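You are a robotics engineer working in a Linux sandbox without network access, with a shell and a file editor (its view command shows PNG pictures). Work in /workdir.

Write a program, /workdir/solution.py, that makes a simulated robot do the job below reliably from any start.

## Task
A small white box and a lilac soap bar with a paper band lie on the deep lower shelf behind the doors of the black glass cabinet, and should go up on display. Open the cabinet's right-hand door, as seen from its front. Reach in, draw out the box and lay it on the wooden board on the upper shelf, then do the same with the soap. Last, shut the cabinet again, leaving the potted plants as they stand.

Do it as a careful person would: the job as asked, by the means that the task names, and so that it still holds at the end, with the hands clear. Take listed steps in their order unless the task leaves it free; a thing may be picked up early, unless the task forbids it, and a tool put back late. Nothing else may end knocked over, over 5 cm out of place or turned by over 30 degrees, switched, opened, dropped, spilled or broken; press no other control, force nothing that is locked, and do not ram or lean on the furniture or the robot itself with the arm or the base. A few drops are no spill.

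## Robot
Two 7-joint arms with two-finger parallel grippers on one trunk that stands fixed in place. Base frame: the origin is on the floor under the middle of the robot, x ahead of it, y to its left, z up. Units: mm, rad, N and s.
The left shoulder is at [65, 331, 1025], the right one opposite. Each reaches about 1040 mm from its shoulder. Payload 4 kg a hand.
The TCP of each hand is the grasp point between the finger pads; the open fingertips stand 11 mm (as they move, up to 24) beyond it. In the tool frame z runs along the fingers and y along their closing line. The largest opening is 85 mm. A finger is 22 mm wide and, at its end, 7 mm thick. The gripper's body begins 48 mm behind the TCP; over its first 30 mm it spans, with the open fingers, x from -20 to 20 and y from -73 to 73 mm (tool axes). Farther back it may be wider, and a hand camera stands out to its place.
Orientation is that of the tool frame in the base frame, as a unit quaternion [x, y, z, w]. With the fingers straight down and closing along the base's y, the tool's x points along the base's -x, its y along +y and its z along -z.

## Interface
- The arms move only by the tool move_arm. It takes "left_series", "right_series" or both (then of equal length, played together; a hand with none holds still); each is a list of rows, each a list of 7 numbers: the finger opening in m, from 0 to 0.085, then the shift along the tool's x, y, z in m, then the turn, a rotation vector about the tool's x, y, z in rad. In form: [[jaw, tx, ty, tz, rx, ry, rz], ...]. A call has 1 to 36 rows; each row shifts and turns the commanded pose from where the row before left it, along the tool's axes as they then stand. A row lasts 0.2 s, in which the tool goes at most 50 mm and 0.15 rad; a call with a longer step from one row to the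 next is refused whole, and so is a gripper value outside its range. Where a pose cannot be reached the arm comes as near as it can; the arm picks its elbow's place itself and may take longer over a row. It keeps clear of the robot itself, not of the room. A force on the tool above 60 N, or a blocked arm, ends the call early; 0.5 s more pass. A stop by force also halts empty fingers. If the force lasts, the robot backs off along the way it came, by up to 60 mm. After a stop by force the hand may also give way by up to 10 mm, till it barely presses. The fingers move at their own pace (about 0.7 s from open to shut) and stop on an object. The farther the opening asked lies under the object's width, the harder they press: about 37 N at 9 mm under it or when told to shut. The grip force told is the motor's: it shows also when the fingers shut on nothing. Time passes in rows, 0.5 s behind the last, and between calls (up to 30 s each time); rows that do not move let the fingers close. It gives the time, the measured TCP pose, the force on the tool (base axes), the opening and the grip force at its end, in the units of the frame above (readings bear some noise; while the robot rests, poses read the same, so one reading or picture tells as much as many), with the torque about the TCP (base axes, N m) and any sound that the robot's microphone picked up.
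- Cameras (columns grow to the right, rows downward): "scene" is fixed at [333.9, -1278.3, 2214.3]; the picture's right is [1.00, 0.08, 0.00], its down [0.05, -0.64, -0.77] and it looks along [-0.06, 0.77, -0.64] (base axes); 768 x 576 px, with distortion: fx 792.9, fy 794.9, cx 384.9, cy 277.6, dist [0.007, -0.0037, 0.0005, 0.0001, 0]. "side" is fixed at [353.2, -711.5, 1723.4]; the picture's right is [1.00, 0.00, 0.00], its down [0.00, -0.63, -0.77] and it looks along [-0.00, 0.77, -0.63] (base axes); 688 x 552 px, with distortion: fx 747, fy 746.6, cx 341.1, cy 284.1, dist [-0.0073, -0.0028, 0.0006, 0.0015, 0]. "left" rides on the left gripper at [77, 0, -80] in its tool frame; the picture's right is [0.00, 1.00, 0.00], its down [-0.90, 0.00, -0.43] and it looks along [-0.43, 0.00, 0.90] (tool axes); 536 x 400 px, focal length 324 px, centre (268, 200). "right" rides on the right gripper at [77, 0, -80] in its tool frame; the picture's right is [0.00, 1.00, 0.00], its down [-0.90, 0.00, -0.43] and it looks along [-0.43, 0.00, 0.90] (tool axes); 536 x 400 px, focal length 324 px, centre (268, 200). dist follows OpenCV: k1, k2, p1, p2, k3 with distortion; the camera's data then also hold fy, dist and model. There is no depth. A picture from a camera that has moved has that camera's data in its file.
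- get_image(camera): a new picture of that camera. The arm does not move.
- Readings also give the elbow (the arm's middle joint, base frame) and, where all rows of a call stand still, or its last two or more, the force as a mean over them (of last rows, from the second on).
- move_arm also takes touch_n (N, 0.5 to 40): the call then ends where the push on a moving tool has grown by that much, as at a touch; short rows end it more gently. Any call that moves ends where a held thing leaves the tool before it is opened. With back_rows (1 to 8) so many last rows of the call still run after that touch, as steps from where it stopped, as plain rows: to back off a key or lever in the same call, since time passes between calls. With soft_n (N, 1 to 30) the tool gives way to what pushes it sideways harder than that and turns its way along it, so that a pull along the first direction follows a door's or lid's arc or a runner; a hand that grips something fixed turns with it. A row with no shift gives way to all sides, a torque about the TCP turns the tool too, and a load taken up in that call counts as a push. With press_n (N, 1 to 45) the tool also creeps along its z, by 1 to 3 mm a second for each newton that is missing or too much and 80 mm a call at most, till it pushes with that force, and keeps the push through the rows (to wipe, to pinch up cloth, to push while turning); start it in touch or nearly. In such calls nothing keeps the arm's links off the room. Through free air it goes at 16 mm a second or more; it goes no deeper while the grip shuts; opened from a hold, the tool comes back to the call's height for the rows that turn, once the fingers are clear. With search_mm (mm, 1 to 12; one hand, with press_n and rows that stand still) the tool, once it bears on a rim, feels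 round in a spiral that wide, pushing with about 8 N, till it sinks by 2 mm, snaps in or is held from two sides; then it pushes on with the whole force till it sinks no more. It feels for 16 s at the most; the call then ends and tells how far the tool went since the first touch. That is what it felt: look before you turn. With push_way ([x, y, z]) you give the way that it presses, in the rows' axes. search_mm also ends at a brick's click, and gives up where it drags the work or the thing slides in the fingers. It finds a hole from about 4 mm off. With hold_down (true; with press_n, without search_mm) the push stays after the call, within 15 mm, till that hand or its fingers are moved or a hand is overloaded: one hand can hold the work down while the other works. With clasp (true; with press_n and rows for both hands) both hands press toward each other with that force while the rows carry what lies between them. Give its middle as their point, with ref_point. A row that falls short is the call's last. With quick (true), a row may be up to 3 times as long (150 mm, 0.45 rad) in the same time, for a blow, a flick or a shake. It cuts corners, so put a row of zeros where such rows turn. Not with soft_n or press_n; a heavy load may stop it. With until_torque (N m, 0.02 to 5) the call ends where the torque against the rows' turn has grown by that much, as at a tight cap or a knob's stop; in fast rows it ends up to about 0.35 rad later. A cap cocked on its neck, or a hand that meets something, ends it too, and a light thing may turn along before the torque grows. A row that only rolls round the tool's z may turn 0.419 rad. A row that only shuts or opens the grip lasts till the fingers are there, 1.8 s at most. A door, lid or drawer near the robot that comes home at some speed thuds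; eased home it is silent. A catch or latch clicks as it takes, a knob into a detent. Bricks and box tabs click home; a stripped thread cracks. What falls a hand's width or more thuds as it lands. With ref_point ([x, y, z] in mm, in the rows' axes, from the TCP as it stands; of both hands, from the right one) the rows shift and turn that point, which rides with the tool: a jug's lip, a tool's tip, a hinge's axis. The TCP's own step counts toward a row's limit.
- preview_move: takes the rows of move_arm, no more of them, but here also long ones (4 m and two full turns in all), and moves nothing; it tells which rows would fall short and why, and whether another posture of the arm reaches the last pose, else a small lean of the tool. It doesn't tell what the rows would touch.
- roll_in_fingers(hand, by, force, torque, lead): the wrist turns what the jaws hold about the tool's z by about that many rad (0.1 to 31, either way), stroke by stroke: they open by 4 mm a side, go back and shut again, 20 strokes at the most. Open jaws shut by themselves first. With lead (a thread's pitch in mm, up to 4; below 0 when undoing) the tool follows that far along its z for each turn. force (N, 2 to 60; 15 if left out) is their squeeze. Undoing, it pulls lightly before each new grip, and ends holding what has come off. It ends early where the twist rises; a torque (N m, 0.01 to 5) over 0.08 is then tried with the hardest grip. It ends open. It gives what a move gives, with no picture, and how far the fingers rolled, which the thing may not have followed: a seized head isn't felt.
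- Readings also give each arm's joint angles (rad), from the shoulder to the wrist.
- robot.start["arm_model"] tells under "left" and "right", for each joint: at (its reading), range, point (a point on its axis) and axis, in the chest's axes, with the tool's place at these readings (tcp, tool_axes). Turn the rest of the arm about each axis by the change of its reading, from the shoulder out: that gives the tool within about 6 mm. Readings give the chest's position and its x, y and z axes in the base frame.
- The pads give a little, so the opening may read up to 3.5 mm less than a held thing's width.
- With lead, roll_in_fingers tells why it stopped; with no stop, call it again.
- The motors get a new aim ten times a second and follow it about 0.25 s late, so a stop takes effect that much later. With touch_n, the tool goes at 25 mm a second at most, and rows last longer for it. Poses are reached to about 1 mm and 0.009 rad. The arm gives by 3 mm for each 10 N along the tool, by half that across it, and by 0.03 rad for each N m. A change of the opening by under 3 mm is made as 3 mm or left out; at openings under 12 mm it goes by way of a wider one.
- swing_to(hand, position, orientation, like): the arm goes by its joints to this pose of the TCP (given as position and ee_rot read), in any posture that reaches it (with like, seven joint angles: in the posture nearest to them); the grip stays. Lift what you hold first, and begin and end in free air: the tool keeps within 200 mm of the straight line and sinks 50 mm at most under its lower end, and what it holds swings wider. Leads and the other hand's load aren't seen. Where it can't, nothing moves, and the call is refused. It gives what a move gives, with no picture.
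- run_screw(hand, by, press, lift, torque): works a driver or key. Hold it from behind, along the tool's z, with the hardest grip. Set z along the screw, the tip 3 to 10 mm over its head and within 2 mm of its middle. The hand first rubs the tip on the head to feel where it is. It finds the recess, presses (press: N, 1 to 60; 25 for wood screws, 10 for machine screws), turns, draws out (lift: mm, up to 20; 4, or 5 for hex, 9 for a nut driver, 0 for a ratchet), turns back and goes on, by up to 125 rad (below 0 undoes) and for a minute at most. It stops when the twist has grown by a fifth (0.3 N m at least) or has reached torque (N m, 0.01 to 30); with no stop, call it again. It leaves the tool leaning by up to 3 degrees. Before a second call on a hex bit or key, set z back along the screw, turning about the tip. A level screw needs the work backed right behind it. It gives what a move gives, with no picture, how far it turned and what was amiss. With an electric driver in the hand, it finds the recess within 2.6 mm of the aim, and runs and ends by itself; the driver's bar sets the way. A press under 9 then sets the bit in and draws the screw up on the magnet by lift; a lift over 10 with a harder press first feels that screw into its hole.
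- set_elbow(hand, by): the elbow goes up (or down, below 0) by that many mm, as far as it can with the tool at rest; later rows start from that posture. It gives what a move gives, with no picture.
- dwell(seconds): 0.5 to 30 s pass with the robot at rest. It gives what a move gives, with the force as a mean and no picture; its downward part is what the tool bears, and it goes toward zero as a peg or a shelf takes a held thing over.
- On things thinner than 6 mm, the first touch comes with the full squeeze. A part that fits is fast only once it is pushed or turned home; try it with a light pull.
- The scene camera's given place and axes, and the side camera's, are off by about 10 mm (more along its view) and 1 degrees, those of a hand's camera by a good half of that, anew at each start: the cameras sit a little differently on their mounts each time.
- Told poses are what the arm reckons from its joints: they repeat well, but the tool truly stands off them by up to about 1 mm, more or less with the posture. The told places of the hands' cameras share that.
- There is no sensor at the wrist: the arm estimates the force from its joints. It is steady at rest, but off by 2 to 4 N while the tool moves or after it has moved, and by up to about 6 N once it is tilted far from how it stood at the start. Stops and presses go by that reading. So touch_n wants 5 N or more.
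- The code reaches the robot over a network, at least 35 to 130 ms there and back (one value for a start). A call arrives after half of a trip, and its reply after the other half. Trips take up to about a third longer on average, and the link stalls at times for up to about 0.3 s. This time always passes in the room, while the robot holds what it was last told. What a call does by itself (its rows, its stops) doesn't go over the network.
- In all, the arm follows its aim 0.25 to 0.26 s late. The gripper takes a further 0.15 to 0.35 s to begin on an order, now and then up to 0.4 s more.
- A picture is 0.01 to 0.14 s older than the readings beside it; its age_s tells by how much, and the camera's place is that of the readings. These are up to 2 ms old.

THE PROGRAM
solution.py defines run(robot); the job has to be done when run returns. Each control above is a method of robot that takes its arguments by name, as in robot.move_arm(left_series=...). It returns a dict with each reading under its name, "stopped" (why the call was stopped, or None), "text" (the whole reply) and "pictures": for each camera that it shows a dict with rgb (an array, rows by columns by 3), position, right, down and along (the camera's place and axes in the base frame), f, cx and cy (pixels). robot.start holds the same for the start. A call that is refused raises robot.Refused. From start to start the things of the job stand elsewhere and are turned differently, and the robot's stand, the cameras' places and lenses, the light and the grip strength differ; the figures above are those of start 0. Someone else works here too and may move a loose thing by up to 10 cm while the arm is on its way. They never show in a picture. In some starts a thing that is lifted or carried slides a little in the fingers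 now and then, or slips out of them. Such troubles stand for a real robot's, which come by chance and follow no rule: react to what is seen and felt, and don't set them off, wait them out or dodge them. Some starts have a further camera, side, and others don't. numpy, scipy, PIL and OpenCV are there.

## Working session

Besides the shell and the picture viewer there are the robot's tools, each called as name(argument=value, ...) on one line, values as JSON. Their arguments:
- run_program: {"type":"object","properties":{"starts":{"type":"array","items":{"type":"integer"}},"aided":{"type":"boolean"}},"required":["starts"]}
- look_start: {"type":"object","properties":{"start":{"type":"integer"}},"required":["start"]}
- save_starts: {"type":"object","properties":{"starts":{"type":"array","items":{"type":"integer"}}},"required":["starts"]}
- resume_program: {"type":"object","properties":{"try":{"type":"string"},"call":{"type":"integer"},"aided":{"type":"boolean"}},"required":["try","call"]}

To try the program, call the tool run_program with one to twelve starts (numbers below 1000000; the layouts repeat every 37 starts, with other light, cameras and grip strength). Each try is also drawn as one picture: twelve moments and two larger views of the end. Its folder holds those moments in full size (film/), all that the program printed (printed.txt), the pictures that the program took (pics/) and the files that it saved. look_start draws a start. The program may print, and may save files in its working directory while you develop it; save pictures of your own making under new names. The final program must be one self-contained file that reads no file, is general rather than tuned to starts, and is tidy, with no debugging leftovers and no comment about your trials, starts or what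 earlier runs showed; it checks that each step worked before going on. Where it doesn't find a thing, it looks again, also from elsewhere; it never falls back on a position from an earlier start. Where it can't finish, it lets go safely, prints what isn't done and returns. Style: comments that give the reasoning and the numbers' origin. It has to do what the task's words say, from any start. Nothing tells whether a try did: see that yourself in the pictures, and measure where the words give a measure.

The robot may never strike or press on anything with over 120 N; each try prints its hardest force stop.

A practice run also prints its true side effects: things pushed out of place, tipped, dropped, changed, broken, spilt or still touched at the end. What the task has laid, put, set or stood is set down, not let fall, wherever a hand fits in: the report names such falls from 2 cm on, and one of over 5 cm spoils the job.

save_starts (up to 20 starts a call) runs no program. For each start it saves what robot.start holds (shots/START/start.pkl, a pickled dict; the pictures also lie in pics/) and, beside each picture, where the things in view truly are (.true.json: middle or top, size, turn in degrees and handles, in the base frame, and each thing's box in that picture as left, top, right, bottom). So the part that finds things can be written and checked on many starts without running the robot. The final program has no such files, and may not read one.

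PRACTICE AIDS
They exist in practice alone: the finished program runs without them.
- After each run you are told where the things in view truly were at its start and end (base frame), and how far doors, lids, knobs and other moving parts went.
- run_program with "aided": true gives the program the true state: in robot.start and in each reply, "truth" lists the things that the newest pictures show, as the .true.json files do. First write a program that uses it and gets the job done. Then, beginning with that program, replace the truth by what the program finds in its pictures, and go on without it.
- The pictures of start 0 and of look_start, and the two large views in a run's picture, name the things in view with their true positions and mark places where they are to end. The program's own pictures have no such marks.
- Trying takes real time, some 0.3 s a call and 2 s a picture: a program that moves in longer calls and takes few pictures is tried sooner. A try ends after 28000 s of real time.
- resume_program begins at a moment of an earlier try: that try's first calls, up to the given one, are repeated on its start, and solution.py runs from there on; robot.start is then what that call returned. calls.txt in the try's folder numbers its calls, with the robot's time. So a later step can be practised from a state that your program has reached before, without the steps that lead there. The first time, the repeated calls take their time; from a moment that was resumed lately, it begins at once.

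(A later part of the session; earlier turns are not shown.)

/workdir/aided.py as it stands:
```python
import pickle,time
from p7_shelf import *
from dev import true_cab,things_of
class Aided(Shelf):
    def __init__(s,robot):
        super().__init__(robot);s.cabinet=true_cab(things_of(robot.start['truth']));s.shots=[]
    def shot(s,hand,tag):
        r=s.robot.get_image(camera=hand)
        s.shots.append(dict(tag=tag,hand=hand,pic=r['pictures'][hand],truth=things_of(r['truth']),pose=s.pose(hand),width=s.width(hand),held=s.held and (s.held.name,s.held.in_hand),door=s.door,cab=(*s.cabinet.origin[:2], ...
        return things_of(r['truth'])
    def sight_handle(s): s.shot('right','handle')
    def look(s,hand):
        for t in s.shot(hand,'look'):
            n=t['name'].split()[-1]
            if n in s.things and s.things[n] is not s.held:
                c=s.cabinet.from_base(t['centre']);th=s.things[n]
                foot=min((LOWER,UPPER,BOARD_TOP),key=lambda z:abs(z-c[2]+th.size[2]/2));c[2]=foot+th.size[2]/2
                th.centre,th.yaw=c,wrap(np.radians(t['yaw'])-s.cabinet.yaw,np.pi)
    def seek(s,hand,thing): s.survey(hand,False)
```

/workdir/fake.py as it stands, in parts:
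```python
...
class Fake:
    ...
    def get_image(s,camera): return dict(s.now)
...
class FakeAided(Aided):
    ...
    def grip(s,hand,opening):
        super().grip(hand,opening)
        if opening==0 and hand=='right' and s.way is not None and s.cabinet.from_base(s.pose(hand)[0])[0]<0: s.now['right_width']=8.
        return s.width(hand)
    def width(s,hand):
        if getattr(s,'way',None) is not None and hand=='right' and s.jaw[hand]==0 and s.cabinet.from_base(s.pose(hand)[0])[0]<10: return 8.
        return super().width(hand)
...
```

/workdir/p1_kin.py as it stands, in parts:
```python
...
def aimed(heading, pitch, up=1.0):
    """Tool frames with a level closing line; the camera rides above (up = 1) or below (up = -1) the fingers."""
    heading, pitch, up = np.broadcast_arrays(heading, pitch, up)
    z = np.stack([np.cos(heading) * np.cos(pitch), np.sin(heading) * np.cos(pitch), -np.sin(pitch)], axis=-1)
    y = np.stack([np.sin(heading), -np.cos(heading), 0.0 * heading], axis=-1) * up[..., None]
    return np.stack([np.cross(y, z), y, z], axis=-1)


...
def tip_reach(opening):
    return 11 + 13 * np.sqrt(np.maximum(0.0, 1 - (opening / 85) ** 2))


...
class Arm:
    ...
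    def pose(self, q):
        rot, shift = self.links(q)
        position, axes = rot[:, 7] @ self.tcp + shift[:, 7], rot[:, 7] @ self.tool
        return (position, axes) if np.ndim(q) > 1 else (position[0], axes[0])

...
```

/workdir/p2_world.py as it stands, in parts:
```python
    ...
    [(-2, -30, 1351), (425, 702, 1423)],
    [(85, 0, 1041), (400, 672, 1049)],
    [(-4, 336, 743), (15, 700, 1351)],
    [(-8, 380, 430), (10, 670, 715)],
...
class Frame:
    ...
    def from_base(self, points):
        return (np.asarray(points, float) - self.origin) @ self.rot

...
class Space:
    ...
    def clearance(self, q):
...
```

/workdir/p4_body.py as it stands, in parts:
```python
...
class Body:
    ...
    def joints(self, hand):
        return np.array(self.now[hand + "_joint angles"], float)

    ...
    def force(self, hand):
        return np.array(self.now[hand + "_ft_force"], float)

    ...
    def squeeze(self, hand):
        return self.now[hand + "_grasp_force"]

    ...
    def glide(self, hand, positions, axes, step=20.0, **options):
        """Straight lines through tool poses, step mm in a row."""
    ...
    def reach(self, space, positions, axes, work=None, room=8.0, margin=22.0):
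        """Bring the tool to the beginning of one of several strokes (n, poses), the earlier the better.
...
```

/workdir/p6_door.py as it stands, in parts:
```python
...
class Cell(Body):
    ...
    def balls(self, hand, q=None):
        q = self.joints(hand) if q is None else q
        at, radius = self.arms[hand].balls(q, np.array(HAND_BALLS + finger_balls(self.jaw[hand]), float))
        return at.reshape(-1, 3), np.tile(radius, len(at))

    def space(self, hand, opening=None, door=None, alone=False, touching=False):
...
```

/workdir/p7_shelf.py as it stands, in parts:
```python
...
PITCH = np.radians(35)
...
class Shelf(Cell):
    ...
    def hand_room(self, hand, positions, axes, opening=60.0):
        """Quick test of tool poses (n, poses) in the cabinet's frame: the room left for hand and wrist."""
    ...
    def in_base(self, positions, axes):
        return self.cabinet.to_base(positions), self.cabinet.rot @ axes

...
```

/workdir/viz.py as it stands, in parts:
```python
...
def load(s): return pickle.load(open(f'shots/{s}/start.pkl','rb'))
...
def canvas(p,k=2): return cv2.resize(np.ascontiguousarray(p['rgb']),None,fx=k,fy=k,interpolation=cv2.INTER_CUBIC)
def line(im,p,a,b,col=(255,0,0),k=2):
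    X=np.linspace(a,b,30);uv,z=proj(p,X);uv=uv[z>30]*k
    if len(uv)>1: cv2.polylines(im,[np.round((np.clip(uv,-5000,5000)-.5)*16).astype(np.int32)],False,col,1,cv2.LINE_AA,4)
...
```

run_program(starts=[13], aided=true)

```text
start 13: the program ran to its end; ended at 44 s after 20 calls; force stops 0; side effects: cabinet near door is still touched; picture: runs/016_start13/film.png
truly, at the start (base frame, mm): glass plant cabinet near door middle [529.0, -48.0, 1047.0], turned to 0.0 degrees (shut 0.0, open 105.0); tape refill box middle [821.0, 5.0, 756.0], turned 82.0 degrees; serving board middle [782.0, -49.0, 1056.0], turned 179.0 degrees; lavender soap middle [844.0, -106.0, 756.0], turned 45.0 degrees; glass plant cabinet far door middle [529.0, 288.0, 1047.0], turned to 0.0 degrees (shut 0.0, open 105.0); tiny pilea middle [651.0, 256.0, 1100.0], turned -45.0 degrees; tiny fern middle [677.0, 376.0, 1107.0], turned 160.0 degrees
truly, at the end (base frame, mm): glass plant cabinet near door middle [355.0, -211.0, 1047.0], turned to 90.1 degrees (shut 0.0, open 105.0); tape refill box middle [821.0, 5.0, 756.0], turned 82.0 degrees; serving board middle [782.0, -49.0, 1056.0], turned 179.0 degrees; lavender soap middle [844.0, -106.0, 756.0], turned 45.0 degrees; tiny pothos middle [670.0, 129.0, 795.0], turned 51.0 degrees; tiny fern middle [746.0, 130.0, 1105.0], turned -43.0 degrees; tiny fern middle [762.0, 254.0, 799.0], turned -49.0 degrees; tiny pilea middle [651.0, 256.0, 1100.0], turned -45.0 degrees; glass plant cabinet far door middle [529.0, 288.0, 1047.0], turned to 0.0 degrees (shut 0.0, open 105.0)
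truly, parts that move: glass plant cabinet near door turns from 0 (shut) to 105 (open) degrees: 0 at the start, 0 to 90.1 on the way, 90.1 at the end; glass plant cabinet far door turns from 0 (shut) to 105 (open) degrees: 0 at the start, 0 to 0 on the way, 0 at the end
  path right share 1.0 rounds 2 cost 1641 t 0.0
  path left share 1.0 rounds 0 cost 468 t 0.0
way 90.0 [ 0.96  -1.    -0.085]
handle 8.0 [-1.4  2.   0.1]
door 4.0 [ 0.2  1.3 -0.3] 8.0 [0. 0. 0.] {}
door 27.7 [-0.3  2.6  3.2] 8.0 [0. 0. 0.] {}
door 48.5 [-0.9  0.5  3.3] 8.0 [0. 0. 0.] {}
door 69.2 [ 0.5 -1.4  3.4] 8.0 [0.  0.  0.1] {}
door 90.0 [-0.1 -0.6  4.1] 8.0 [0.  0.  0.1] {}
door 90.0
```

```bash
cd /workdir && cat > exp.py <<'E'
from aided import *
def resume(robot,door=90):
    c=Aided.__new__(Aided);Shelf.__init__(c,robot);c.shots=[]
    import json,os
    c.cabinet=Frame(*CAB);c.door=np.radians(door);c.jaw['right']=0
    return c
def tell(c,tag,h='left',look=True):
    if look: c.look(h)
    print(tag,'F',(c.force(h)@c.cabinet.rot).round(1),'w %.1f %.1f'%(c.width(h),c.squeeze(h)),'tcp',c.cabinet.from_base(c.pose(h)[0]).round(1),[(t.name,t.centre[:2].round(),round(np.degrees(t.yaw))) for t in (c.box,c.soap)])
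def steer(c,t,to,h0,h1,opening,depth,pitch=PITCH,h='left'):
    share=np.linspace(0,1,6)[:,None]
    cen=t.centre+share*(np.r_[to,t.centre[2]]-t.centre);axes=aimed(np.radians(h0+(h1-h0)*share[:,0]),pitch)
    at=cen+[0,0,13-depth]-axes@[-11.,0,tip_reach(opening)]
    P=np.concatenate([at[:1]+[0,0,30],at[:1]+[0,0,8],at,at[-1:]+[0,0,20]]);A=axes[[0,0,0,1,2,3,4,5,5]]
    P,A=c.in_base(P,A);c.jaw[h]=opening
    print('steer',t.name,to,h0,h1,'open',opening,'depth',depth,'room',c.hand_room(h,at[None],axes[None],opening))
    for i in range(2):
        seen=t.centre
        if c.reach(c.space(h),P[None],A[None],c.space(h,touching=True),4.) is None: print('no reach');return
        c.grip(h,opening);c.look(h)
        if np.linalg.norm(t.centre-seen)<3: break
        print('moved');return steer(c,t,to,h0,h1,opening,depth,pitch,h)
    c.glide(h,P[1:3],A[1:3],6);tell(c,'  down')
    c.glide(h,P[3:8],A[3:8],8);tell(c,'  drag')
    c.glide(h,P[8:],A[8:],8);tell(c,'  up')
E
cat > solution.py <<'E'
import sys,pickle,time;sys.path.insert(0,'/workdir')
import exp
from exp import *
exp.CAB=(523,-216,0)
def run(robot):
    c=resume(robot);tell(c,'start')
    steer(c,c.box,(190,205),20,-12,50,3.)
    steer(c,c.box,(130,170),20,-20,30,3.)
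    steer(c,c.box,(200,190),-15,15,24,3.)
    steer(c,c.box,(130,170),15,-15,0,2.)
    steer(c,c.soap,(240,110),5,-25,40,3.)
E
```

```text
(no output)
```

resume_program(try="016_start13", call=20, aided=true)

```text
start 13: the program crashed; ended at 55 s after 3 calls; force stops 0; side effects: cabinet near door is still touched; picture: runs/017_start13/film.png
truly, at the start (base frame, mm): glass plant cabinet near door middle [529.0, -48.0, 1047.0], turned to 0.0 degrees (shut 0.0, open 105.0); tape refill box middle [821.0, 5.0, 756.0], turned 82.0 degrees; serving board middle [782.0, -49.0, 1056.0], turned 179.0 degrees; lavender soap middle [844.0, -106.0, 756.0], turned 45.0 degrees; glass plant cabinet far door middle [529.0, 288.0, 1047.0], turned to 0.0 degrees (shut 0.0, open 105.0); tiny pilea middle [651.0, 256.0, 1100.0], turned -45.0 degrees; tiny fern middle [677.0, 376.0, 1107.0], turned 160.0 degrees
truly, at the end (base frame, mm): glass plant cabinet near door middle [355.0, -211.0, 1047.0], turned to 90.2 degrees (shut 0.0, open 105.0); tape refill box middle [821.0, 5.0, 756.0], turned 82.0 degrees; serving board middle [782.0, -49.0, 1056.0], turned 179.0 degrees; lavender soap middle [844.0, -106.0, 756.0], turned 45.0 degrees; tiny pothos middle [670.0, 129.0, 795.0], turned 51.0 degrees; tiny fern middle [762.0, 254.0, 799.0], turned -49.0 degrees; tiny fern middle [746.0, 130.0, 1105.0], turned -43.0 degrees; tiny pilea middle [651.0, 256.0, 1100.0], turned -45.0 degrees; tiny succulent middle [691.0, 377.0, 778.0], turned 7.0 degrees
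truly, parts that move: glass plant cabinet near door turns from 0 (shut) to 105 (open) degrees: 0 at the start, 0 to 90.2 on the way, 90.2 at the end; glass plant cabinet far door turns from 0 (shut) to 105 (open) degrees: 0 at the start, 0 to 0 on the way, 0 at the end
start F [0.2 1.2 0.7] w 85.2 0.0 tcp [ 96.3 160.2 871.8] [('box', array([298., 221.]), 82), ('soap', array([321., 110.]), 45)]
steer box (190, 205) 20 -12 open 50 depth 3.0 room [18.88]
  path left share 1.0 rounds 11 cost 1469 t 44.4
STOPPED stopped in row 19 (left hand): the arm was blocked (forearm on something outside); the commanded pose is now the measured one [ 0.8  0.  -0.5]
Traceback (most recent call last):
  File "solution.py", line 7, in run
    steer(c,c.box,(190,205),20,-12,50,3.)
    ~~~~~^^^^^^^^^^^^^^^^^^^^^^^^^^^^^^^^
  File "/workdir/exp.py", line 19, in steer
    if c.reach(c.space(h),P[None],A[None],c.space(h,touching=True),4.) is None: print('no reach');return
       ~~~~~~~^^^^^^^^^^^^^^^^^^^^^^^^^^^^^^^^^^^^^^^^^^^^^^^^^^^^^^^^
  File "/workdir/p4_body.py", line 152, in reach
    k = self.travel(space, np.concatenate(goals), 300.0 * number / len(goals), margin)
  File "/workdir/p4_body.py", line 118, in travel
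    if self.follow(space, *plan):
       ~~~~~~~~~~~^^^^^^^^^^^^^^
  File "/workdir/p4_body.py", line 96, in follow
    raise Stopped(f"the {hand} arm was stopped on its way")
p4_body.Stopped: the left arm was stopped on its way
```

```bash
cd /workdir && cat runs/017_start13/calls.txt | cut -c1-300 | tail -5; ls runs/017_start13 runs/017_start13/film
```

```text
19 44.4 s move_arm
20 44.4 s get_image
21 44.4 s get_image
22 50.6 s move_arm
23 54.9 s move_arm
runs/017_start13:
calls.txt
film
film.png
pics
printed.txt
solution.py

runs/017_start13/film:
00_0s.png
01_6s.png
02_11s.png
03_11s.png
04_17s.png
05_22s.png
06_27s.png
07_38s.png
08_44s.png
09_44s.png
10_51s.png
11_55s.png
```

View /workdir/runs/017_start13/film.png

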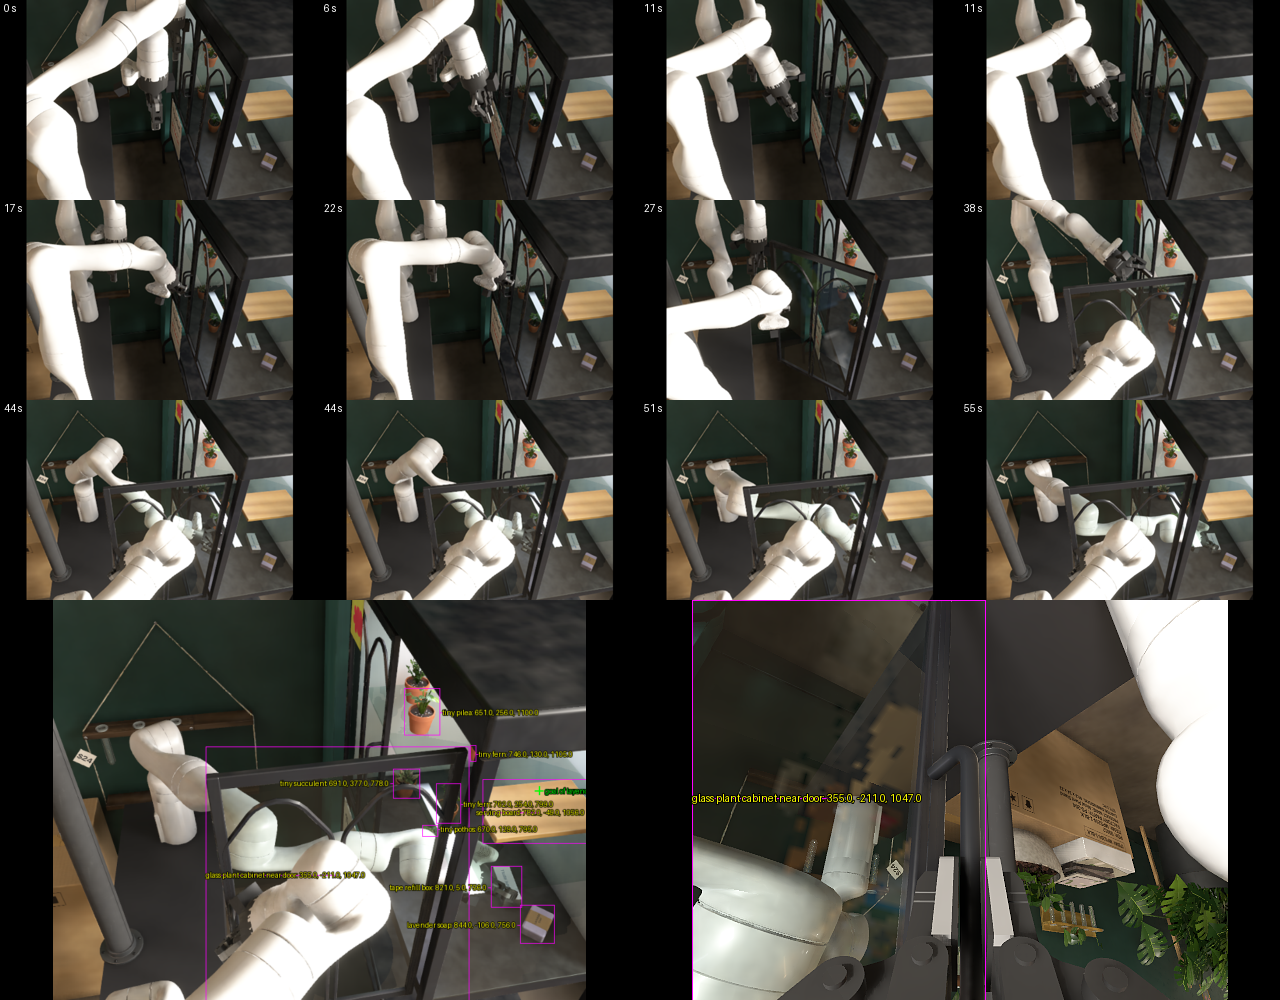

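```bash
cd /workdir && cat > solution.py <<'E'
import sys,pickle,time;sys.path.insert(0,'/workdir')
import exp
from exp import *
exp.CAB=(523,-216,0)
def run(robot):
    c=resume(robot);print(c.joints('left'),c.space('left').clearance(c.joints('left')))
    at,r=c.balls('left');print(np.c_[c.cabinet.from_base(at),r].round()[9:40])
    c.shot('right','x');c.shot('left','x');robot.get_image(camera='scene')
E
```

```text
(no output)
```

resume_program(try="017_start13", call=23, aided=true)

```text
start 13: the program ran to its end; ended at 55 s after 3 calls; force stops 0; side effects: cabinet near door is still touched; picture: runs/018_start13/film.png
truly, at the start (base frame, mm): glass plant cabinet near door middle [529.0, -48.0, 1047.0], turned to 0.0 degrees (shut 0.0, open 105.0); tape refill box middle [821.0, 5.0, 756.0], turned 82.0 degrees; serving board middle [782.0, -49.0, 1056.0], turned 179.0 degrees; lavender soap middle [844.0, -106.0, 756.0], turned 45.0 degrees; glass plant cabinet far door middle [529.0, 288.0, 1047.0], turned to 0.0 degrees (shut 0.0, open 105.0); tiny pilea middle [651.0, 256.0, 1100.0], turned -45.0 degrees; tiny fern middle [677.0, 376.0, 1107.0], turned 160.0 degrees
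truly, at the end (base frame, mm): glass plant cabinet near door middle [355.0, -211.0, 1047.0], turned to 90.2 degrees (shut 0.0, open 105.0); tape refill box middle [821.0, 5.0, 756.0], turned 82.0 degrees; serving board middle [782.0, -49.0, 1056.0], turned 179.0 degrees; lavender soap middle [844.0, -106.0, 756.0], turned 45.0 degrees; tiny pothos middle [670.0, 129.0, 795.0], turned 51.0 degrees; tiny fern middle [762.0, 254.0, 799.0], turned -49.0 degrees; tiny fern middle [746.0, 130.0, 1105.0], turned -43.0 degrees; tiny pilea middle [651.0, 256.0, 1100.0], turned -45.0 degrees; tiny succulent middle [691.0, 377.0, 778.0], turned 7.0 degrees
truly, parts that move: glass plant cabinet near door turns from 0 (shut) to 105 (open) degrees: 0 at the start, 0 to 90.2 on the way, 90.2 at the end; glass plant cabinet far door turns from 0 (shut) to 105 (open) degrees: 0 at the start, 0 to 0 on the way, 0 at the end
[-2.04  -1.44  -1.874  1.018 -0.813  0.599 -0.981] [22.354]
[[  16.  112. 1002.   40.]
 [  22.  139. 1017.   40.]
 [-449.  492. 1032.   52.]
 [-426.  447. 1038.   52.]
 [-404.  403. 1045.   52.]
 [-379.  355. 1052.   52.]
 [-355.  306. 1059.   52.]
 [-332.  262. 1066.   52.]
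 [-310.  217. 1072.   52.]
 [-236.  159. 1058.   52.]
 [-192.  153. 1049.   50.]
 [-153.  148. 1042.   46.]
 [-119.  143. 1036.   42.]
 [ -85.  139. 1029.   40.]
 [ -50.  135. 1023.   42.]
 [ -18.  130. 1017.   44.]
 [  47.  132.  985.   45.]
 [  73.  137.  963.   43.]
 [  98.  143.  942.   41.]
 [ 123.  149.  920.   42.]
 [ 154.  156.  893.   42.]
 [ 175.  160.  875.   41.]
 [ 204.  149.  862.   28.]
 [ 189.  181.  852.   28.]
 [ 230.  199.  918.   24.]
 [ 202.  184.  913.   14.]
 [ 156.  140.  839.   26.]
 [ 141.  137.  852.   22.]
 [ 167.  156.  960.   22.]
 [ 148.  194.  949.   22.]
 [ 178.  158.  974.   18.]]
```

```bash
cd /workdir && cat > tmp/v5.py <<'E'
import sys;sys.path.insert(0,'/workdir')
import pickle,viz,cv2,numpy as np
from PIL import Image
S=pickle.load(open('runs/016_start13/shots.pkl','rb'))
ims=[]
for s in S[1:3]:
    p=s['pic'];p={k:(np.array(v) if isinstance(v,list) else v) for k,v in p.items()}
    im=viz.canvas(p,2);cab=s['cab'];print(viz.b2c(cab,p['position']))
    raw=im.copy()
    for u in (0,20,40,60,80,100):
        viz.line(im,p,viz.c2b(cab,(u,0,1049)),viz.c2b(cab,(u,40,1049)),(255,0,0));viz.line(im,p,viz.c2b(cab,(u,200,1049)),viz.c2b(cab,(u,230,1049)),(255,0,0))
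    ims.append(im)
Image.fromarray(np.vstack(ims)).save('tmp/o.png')
E
python3 tmp/v5.py
```

```text
[ -63.9  190.7 1275.5]
[ 61.4 168.4 976.8]
```

View /workdir/tmp/o.png

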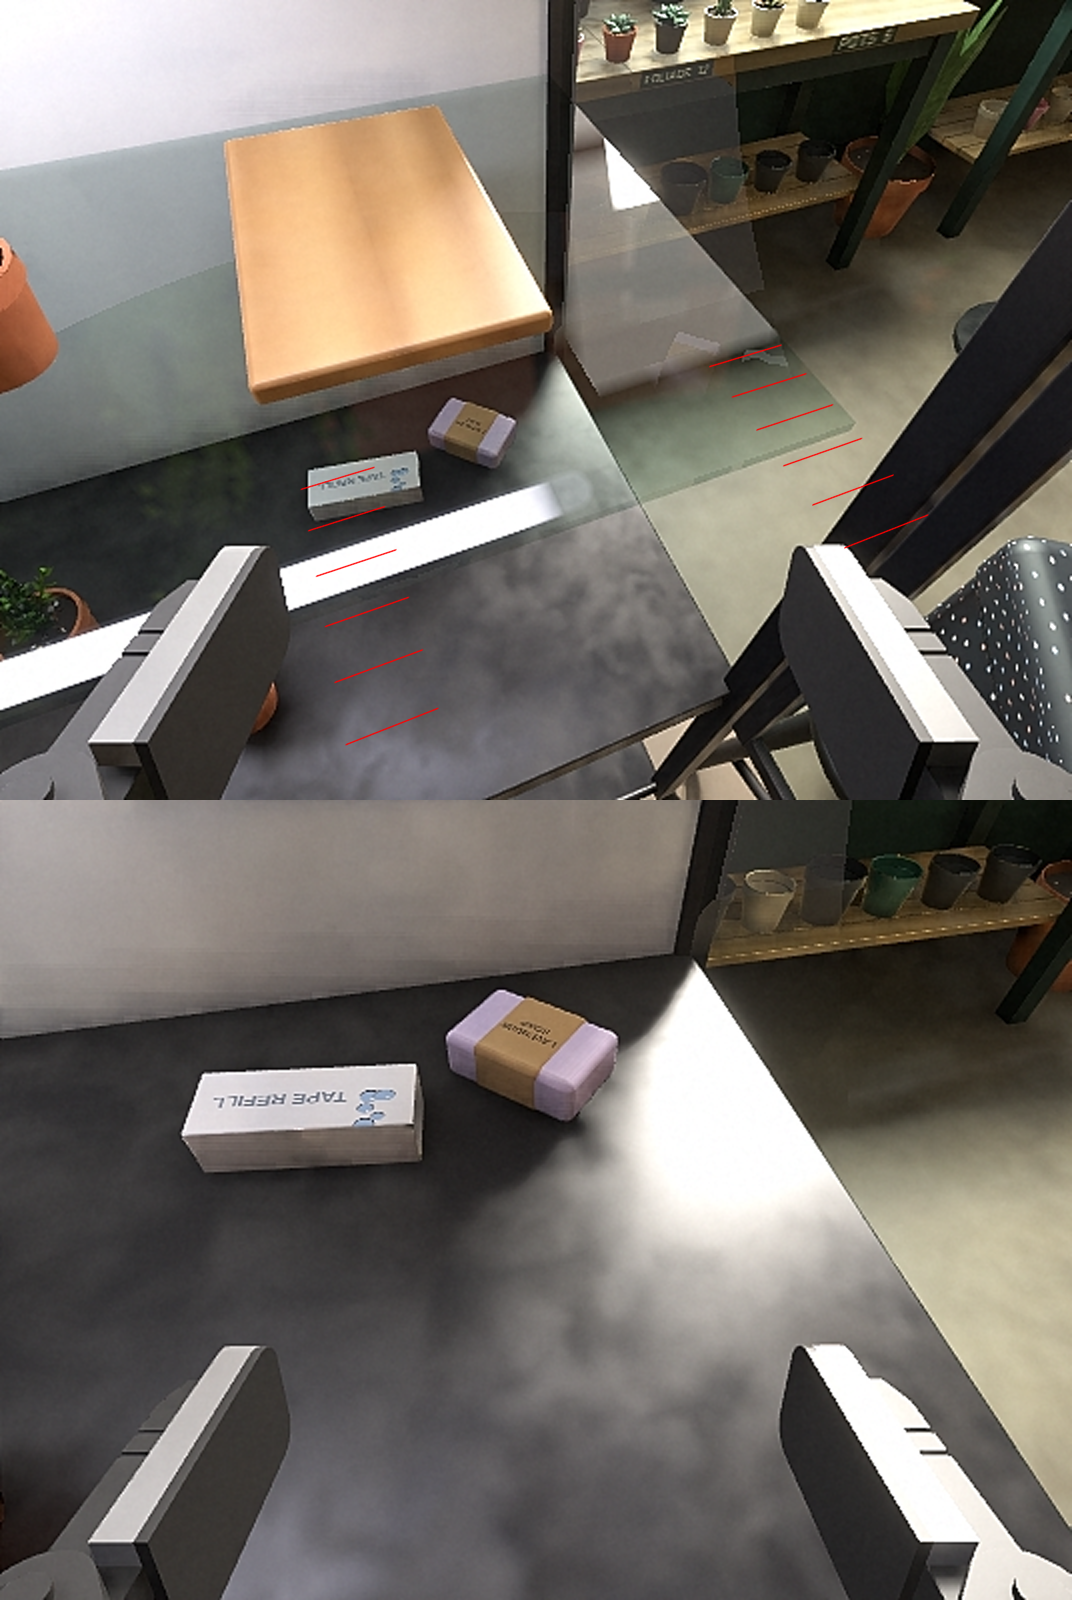

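```bash
cd /workdir && python3 - <<'E'
s=open('p2_world.py').read()
s=s.replace("    [(85, 0, 1041), (400, 672, 1049)],\n","    [(44, 0, 1041), (400, 672, 1049)],\n    [(52, 60, 1031), (84, 672, 1049)],\n")
open('p2_world.py','w').write(s)
s=open('exp.py').read()
s=s.replace("pitch=PITCH,h='left'","pitch=np.radians(27),h='left'").replace("at[:1]+[0,0,30]","at[:1]+[0,0,20]")
open('exp.py','w').write(s)
E
cat > solution.py <<'E'
import sys,pickle,time;sys.path.insert(0,'/workdir')
import exp
from exp import *
exp.CAB=(523,-216,0)
def run(robot):
    c=resume(robot);tell(c,'start')
    steer(c,c.box,(190,205),20,-12,50,3.)
    steer(c,c.box,(130,170),20,-20,30,3.)
    steer(c,c.box,(200,190),-15,15,24,3.)
    steer(c,c.box,(130,170),15,-15,0,2.)
    steer(c,c.soap,(240,110),5,-25,40,3.)
E
```

```text
(no output)
```

resume_program(try="016_start13", call=20, aided=true)

```text
start 13: the program ran to its end; ended at 91 s after 29 calls; force stops 0; side effects: cabinet near door is still touched; picture: runs/019_start13/film.png
truly, at the start (base frame, mm): glass plant cabinet near door middle [529.0, -48.0, 1047.0], turned to 0.0 degrees (shut 0.0, open 105.0); tape refill box middle [821.0, 5.0, 756.0], turned 82.0 degrees; serving board middle [782.0, -49.0, 1056.0], turned 179.0 degrees; lavender soap middle [844.0, -106.0, 756.0], turned 45.0 degrees; glass plant cabinet far door middle [529.0, 288.0, 1047.0], turned to 0.0 degrees (shut 0.0, open 105.0); tiny pilea middle [651.0, 256.0, 1100.0], turned -45.0 degrees; tiny fern middle [677.0, 376.0, 1107.0], turned 160.0 degrees
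truly, at the end (base frame, mm): glass plant cabinet near door middle [355.0, -211.0, 1047.0], turned to 90.1 degrees (shut 0.0, open 105.0); tape refill box middle [654.0, -44.0, 756.0], turned 17.0 degrees; serving board middle [782.0, -49.0, 1056.0], turned 179.0 degrees; lavender soap middle [844.0, -106.0, 756.0], turned 45.0 degrees; tiny pothos middle [670.0, 129.0, 795.0], turned 51.0 degrees; tiny fern middle [762.0, 254.0, 799.0], turned -49.0 degrees; tiny fern middle [746.0, 130.0, 1105.0], turned -43.0 degrees; tiny pilea middle [651.0, 256.0, 1100.0], turned -45.0 degrees; glass plant cabinet far door middle [529.0, 288.0, 1047.0], turned to 0.0 degrees (shut 0.0, open 105.0); tiny succulent middle [691.0, 377.0, 778.0], turned 7.0 degrees
truly, parts that move: glass plant cabinet near door turns from 0 (shut) to 105 (open) degrees: 0 at the start, 0 to 90.1 on the way, 90.1 at the end; glass plant cabinet far door turns from 0 (shut) to 105 (open) degrees: 0 at the start, 0 to 0 on the way, 0 at the end
start F [0.2 1.2 0.7] w 85.2 0.0 tcp [ 96.2 160.2 871.7] [('box', array([298., 221.]), 82), ('soap', array([321., 110.]), 45)]
steer box (190, 205) 20 -12 open 50 depth 3.0 room [17.299]
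  path left share 1.0 rounds 21 cost 1825 t 44.4
   elbow -10 miss 8
  down F [0.2 2.4 1.6] w 50.4 0.1 tcp [285.2 215.5 788. ] [('box', array([298., 221.]), 82), ('soap', array([321., 110.]), 45)]
  drag F [3.6 1.7 3.9] w 50.4 0.2 tcp [176.1 207.6 787.3] [('box', array([191., 205.]), 51), ('soap', array([321., 110.]), 45)]
  up F [ 1.3  2.3 -0.8] w 50.4 0.1 tcp [175.3 208.4 805. ] [('box', array([191., 205.]), 51), ('soap', array([321., 110.]), 45)]
steer box (130, 170) 20 -20 open 30 depth 3.0 room [36.331]
  path left share 1.0 rounds 1 cost 806 t 61.4
  down F [0.6 2.3 4.3] w 30.4 0.4 tcp [176.4 198.5 789. ] [('box', array([191., 205.]), 51), ('soap', array([321., 110.]), 45)]
  drag F [2.2 3.9 8. ] w 30.8 1.2 tcp [116.6 176.3 788.2] [('box', array([135., 171.]), 20), ('soap', array([321., 110.]), 45)]
  up F [ 1.8  1.  -0.7] w 30.4 0.0 tcp [114.1 176.  801.3] [('box', array([132., 170.]), 20), ('soap', array([321., 110.]), 45)]
steer box (200, 190) -15 15 open 24 depth 3.0 room [45.506]
no reach
steer box (130, 170) 15 -15 open 0 depth 2.0 room [25.384]
  path left share 1.0 rounds 1 cost 832 t 76.6
  down F [1.9 1.2 2.5] w 0.0 14.5 tcp [116.3 164.3 789.3] [('box', array([132., 170.]), 20), ('soap', array([321., 110.]), 45)]
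  drag F [2.2 1.6 4.7] w 0.0 13.8 tcp [113.5 174.8 789. ] [('box', array([131., 172.]), 17), ('soap', array([321., 110.]), 45)]
  up F [ 1.2  2.3 -1.3] w 0.0 17.4 tcp [114.  175.2 805.9] [('box', array([131., 172.]), 17), ('soap', array([321., 110.]), 45)]
steer soap (240, 110) 5 -25 open 40 depth 3.0 room [22.37]
no reach
```

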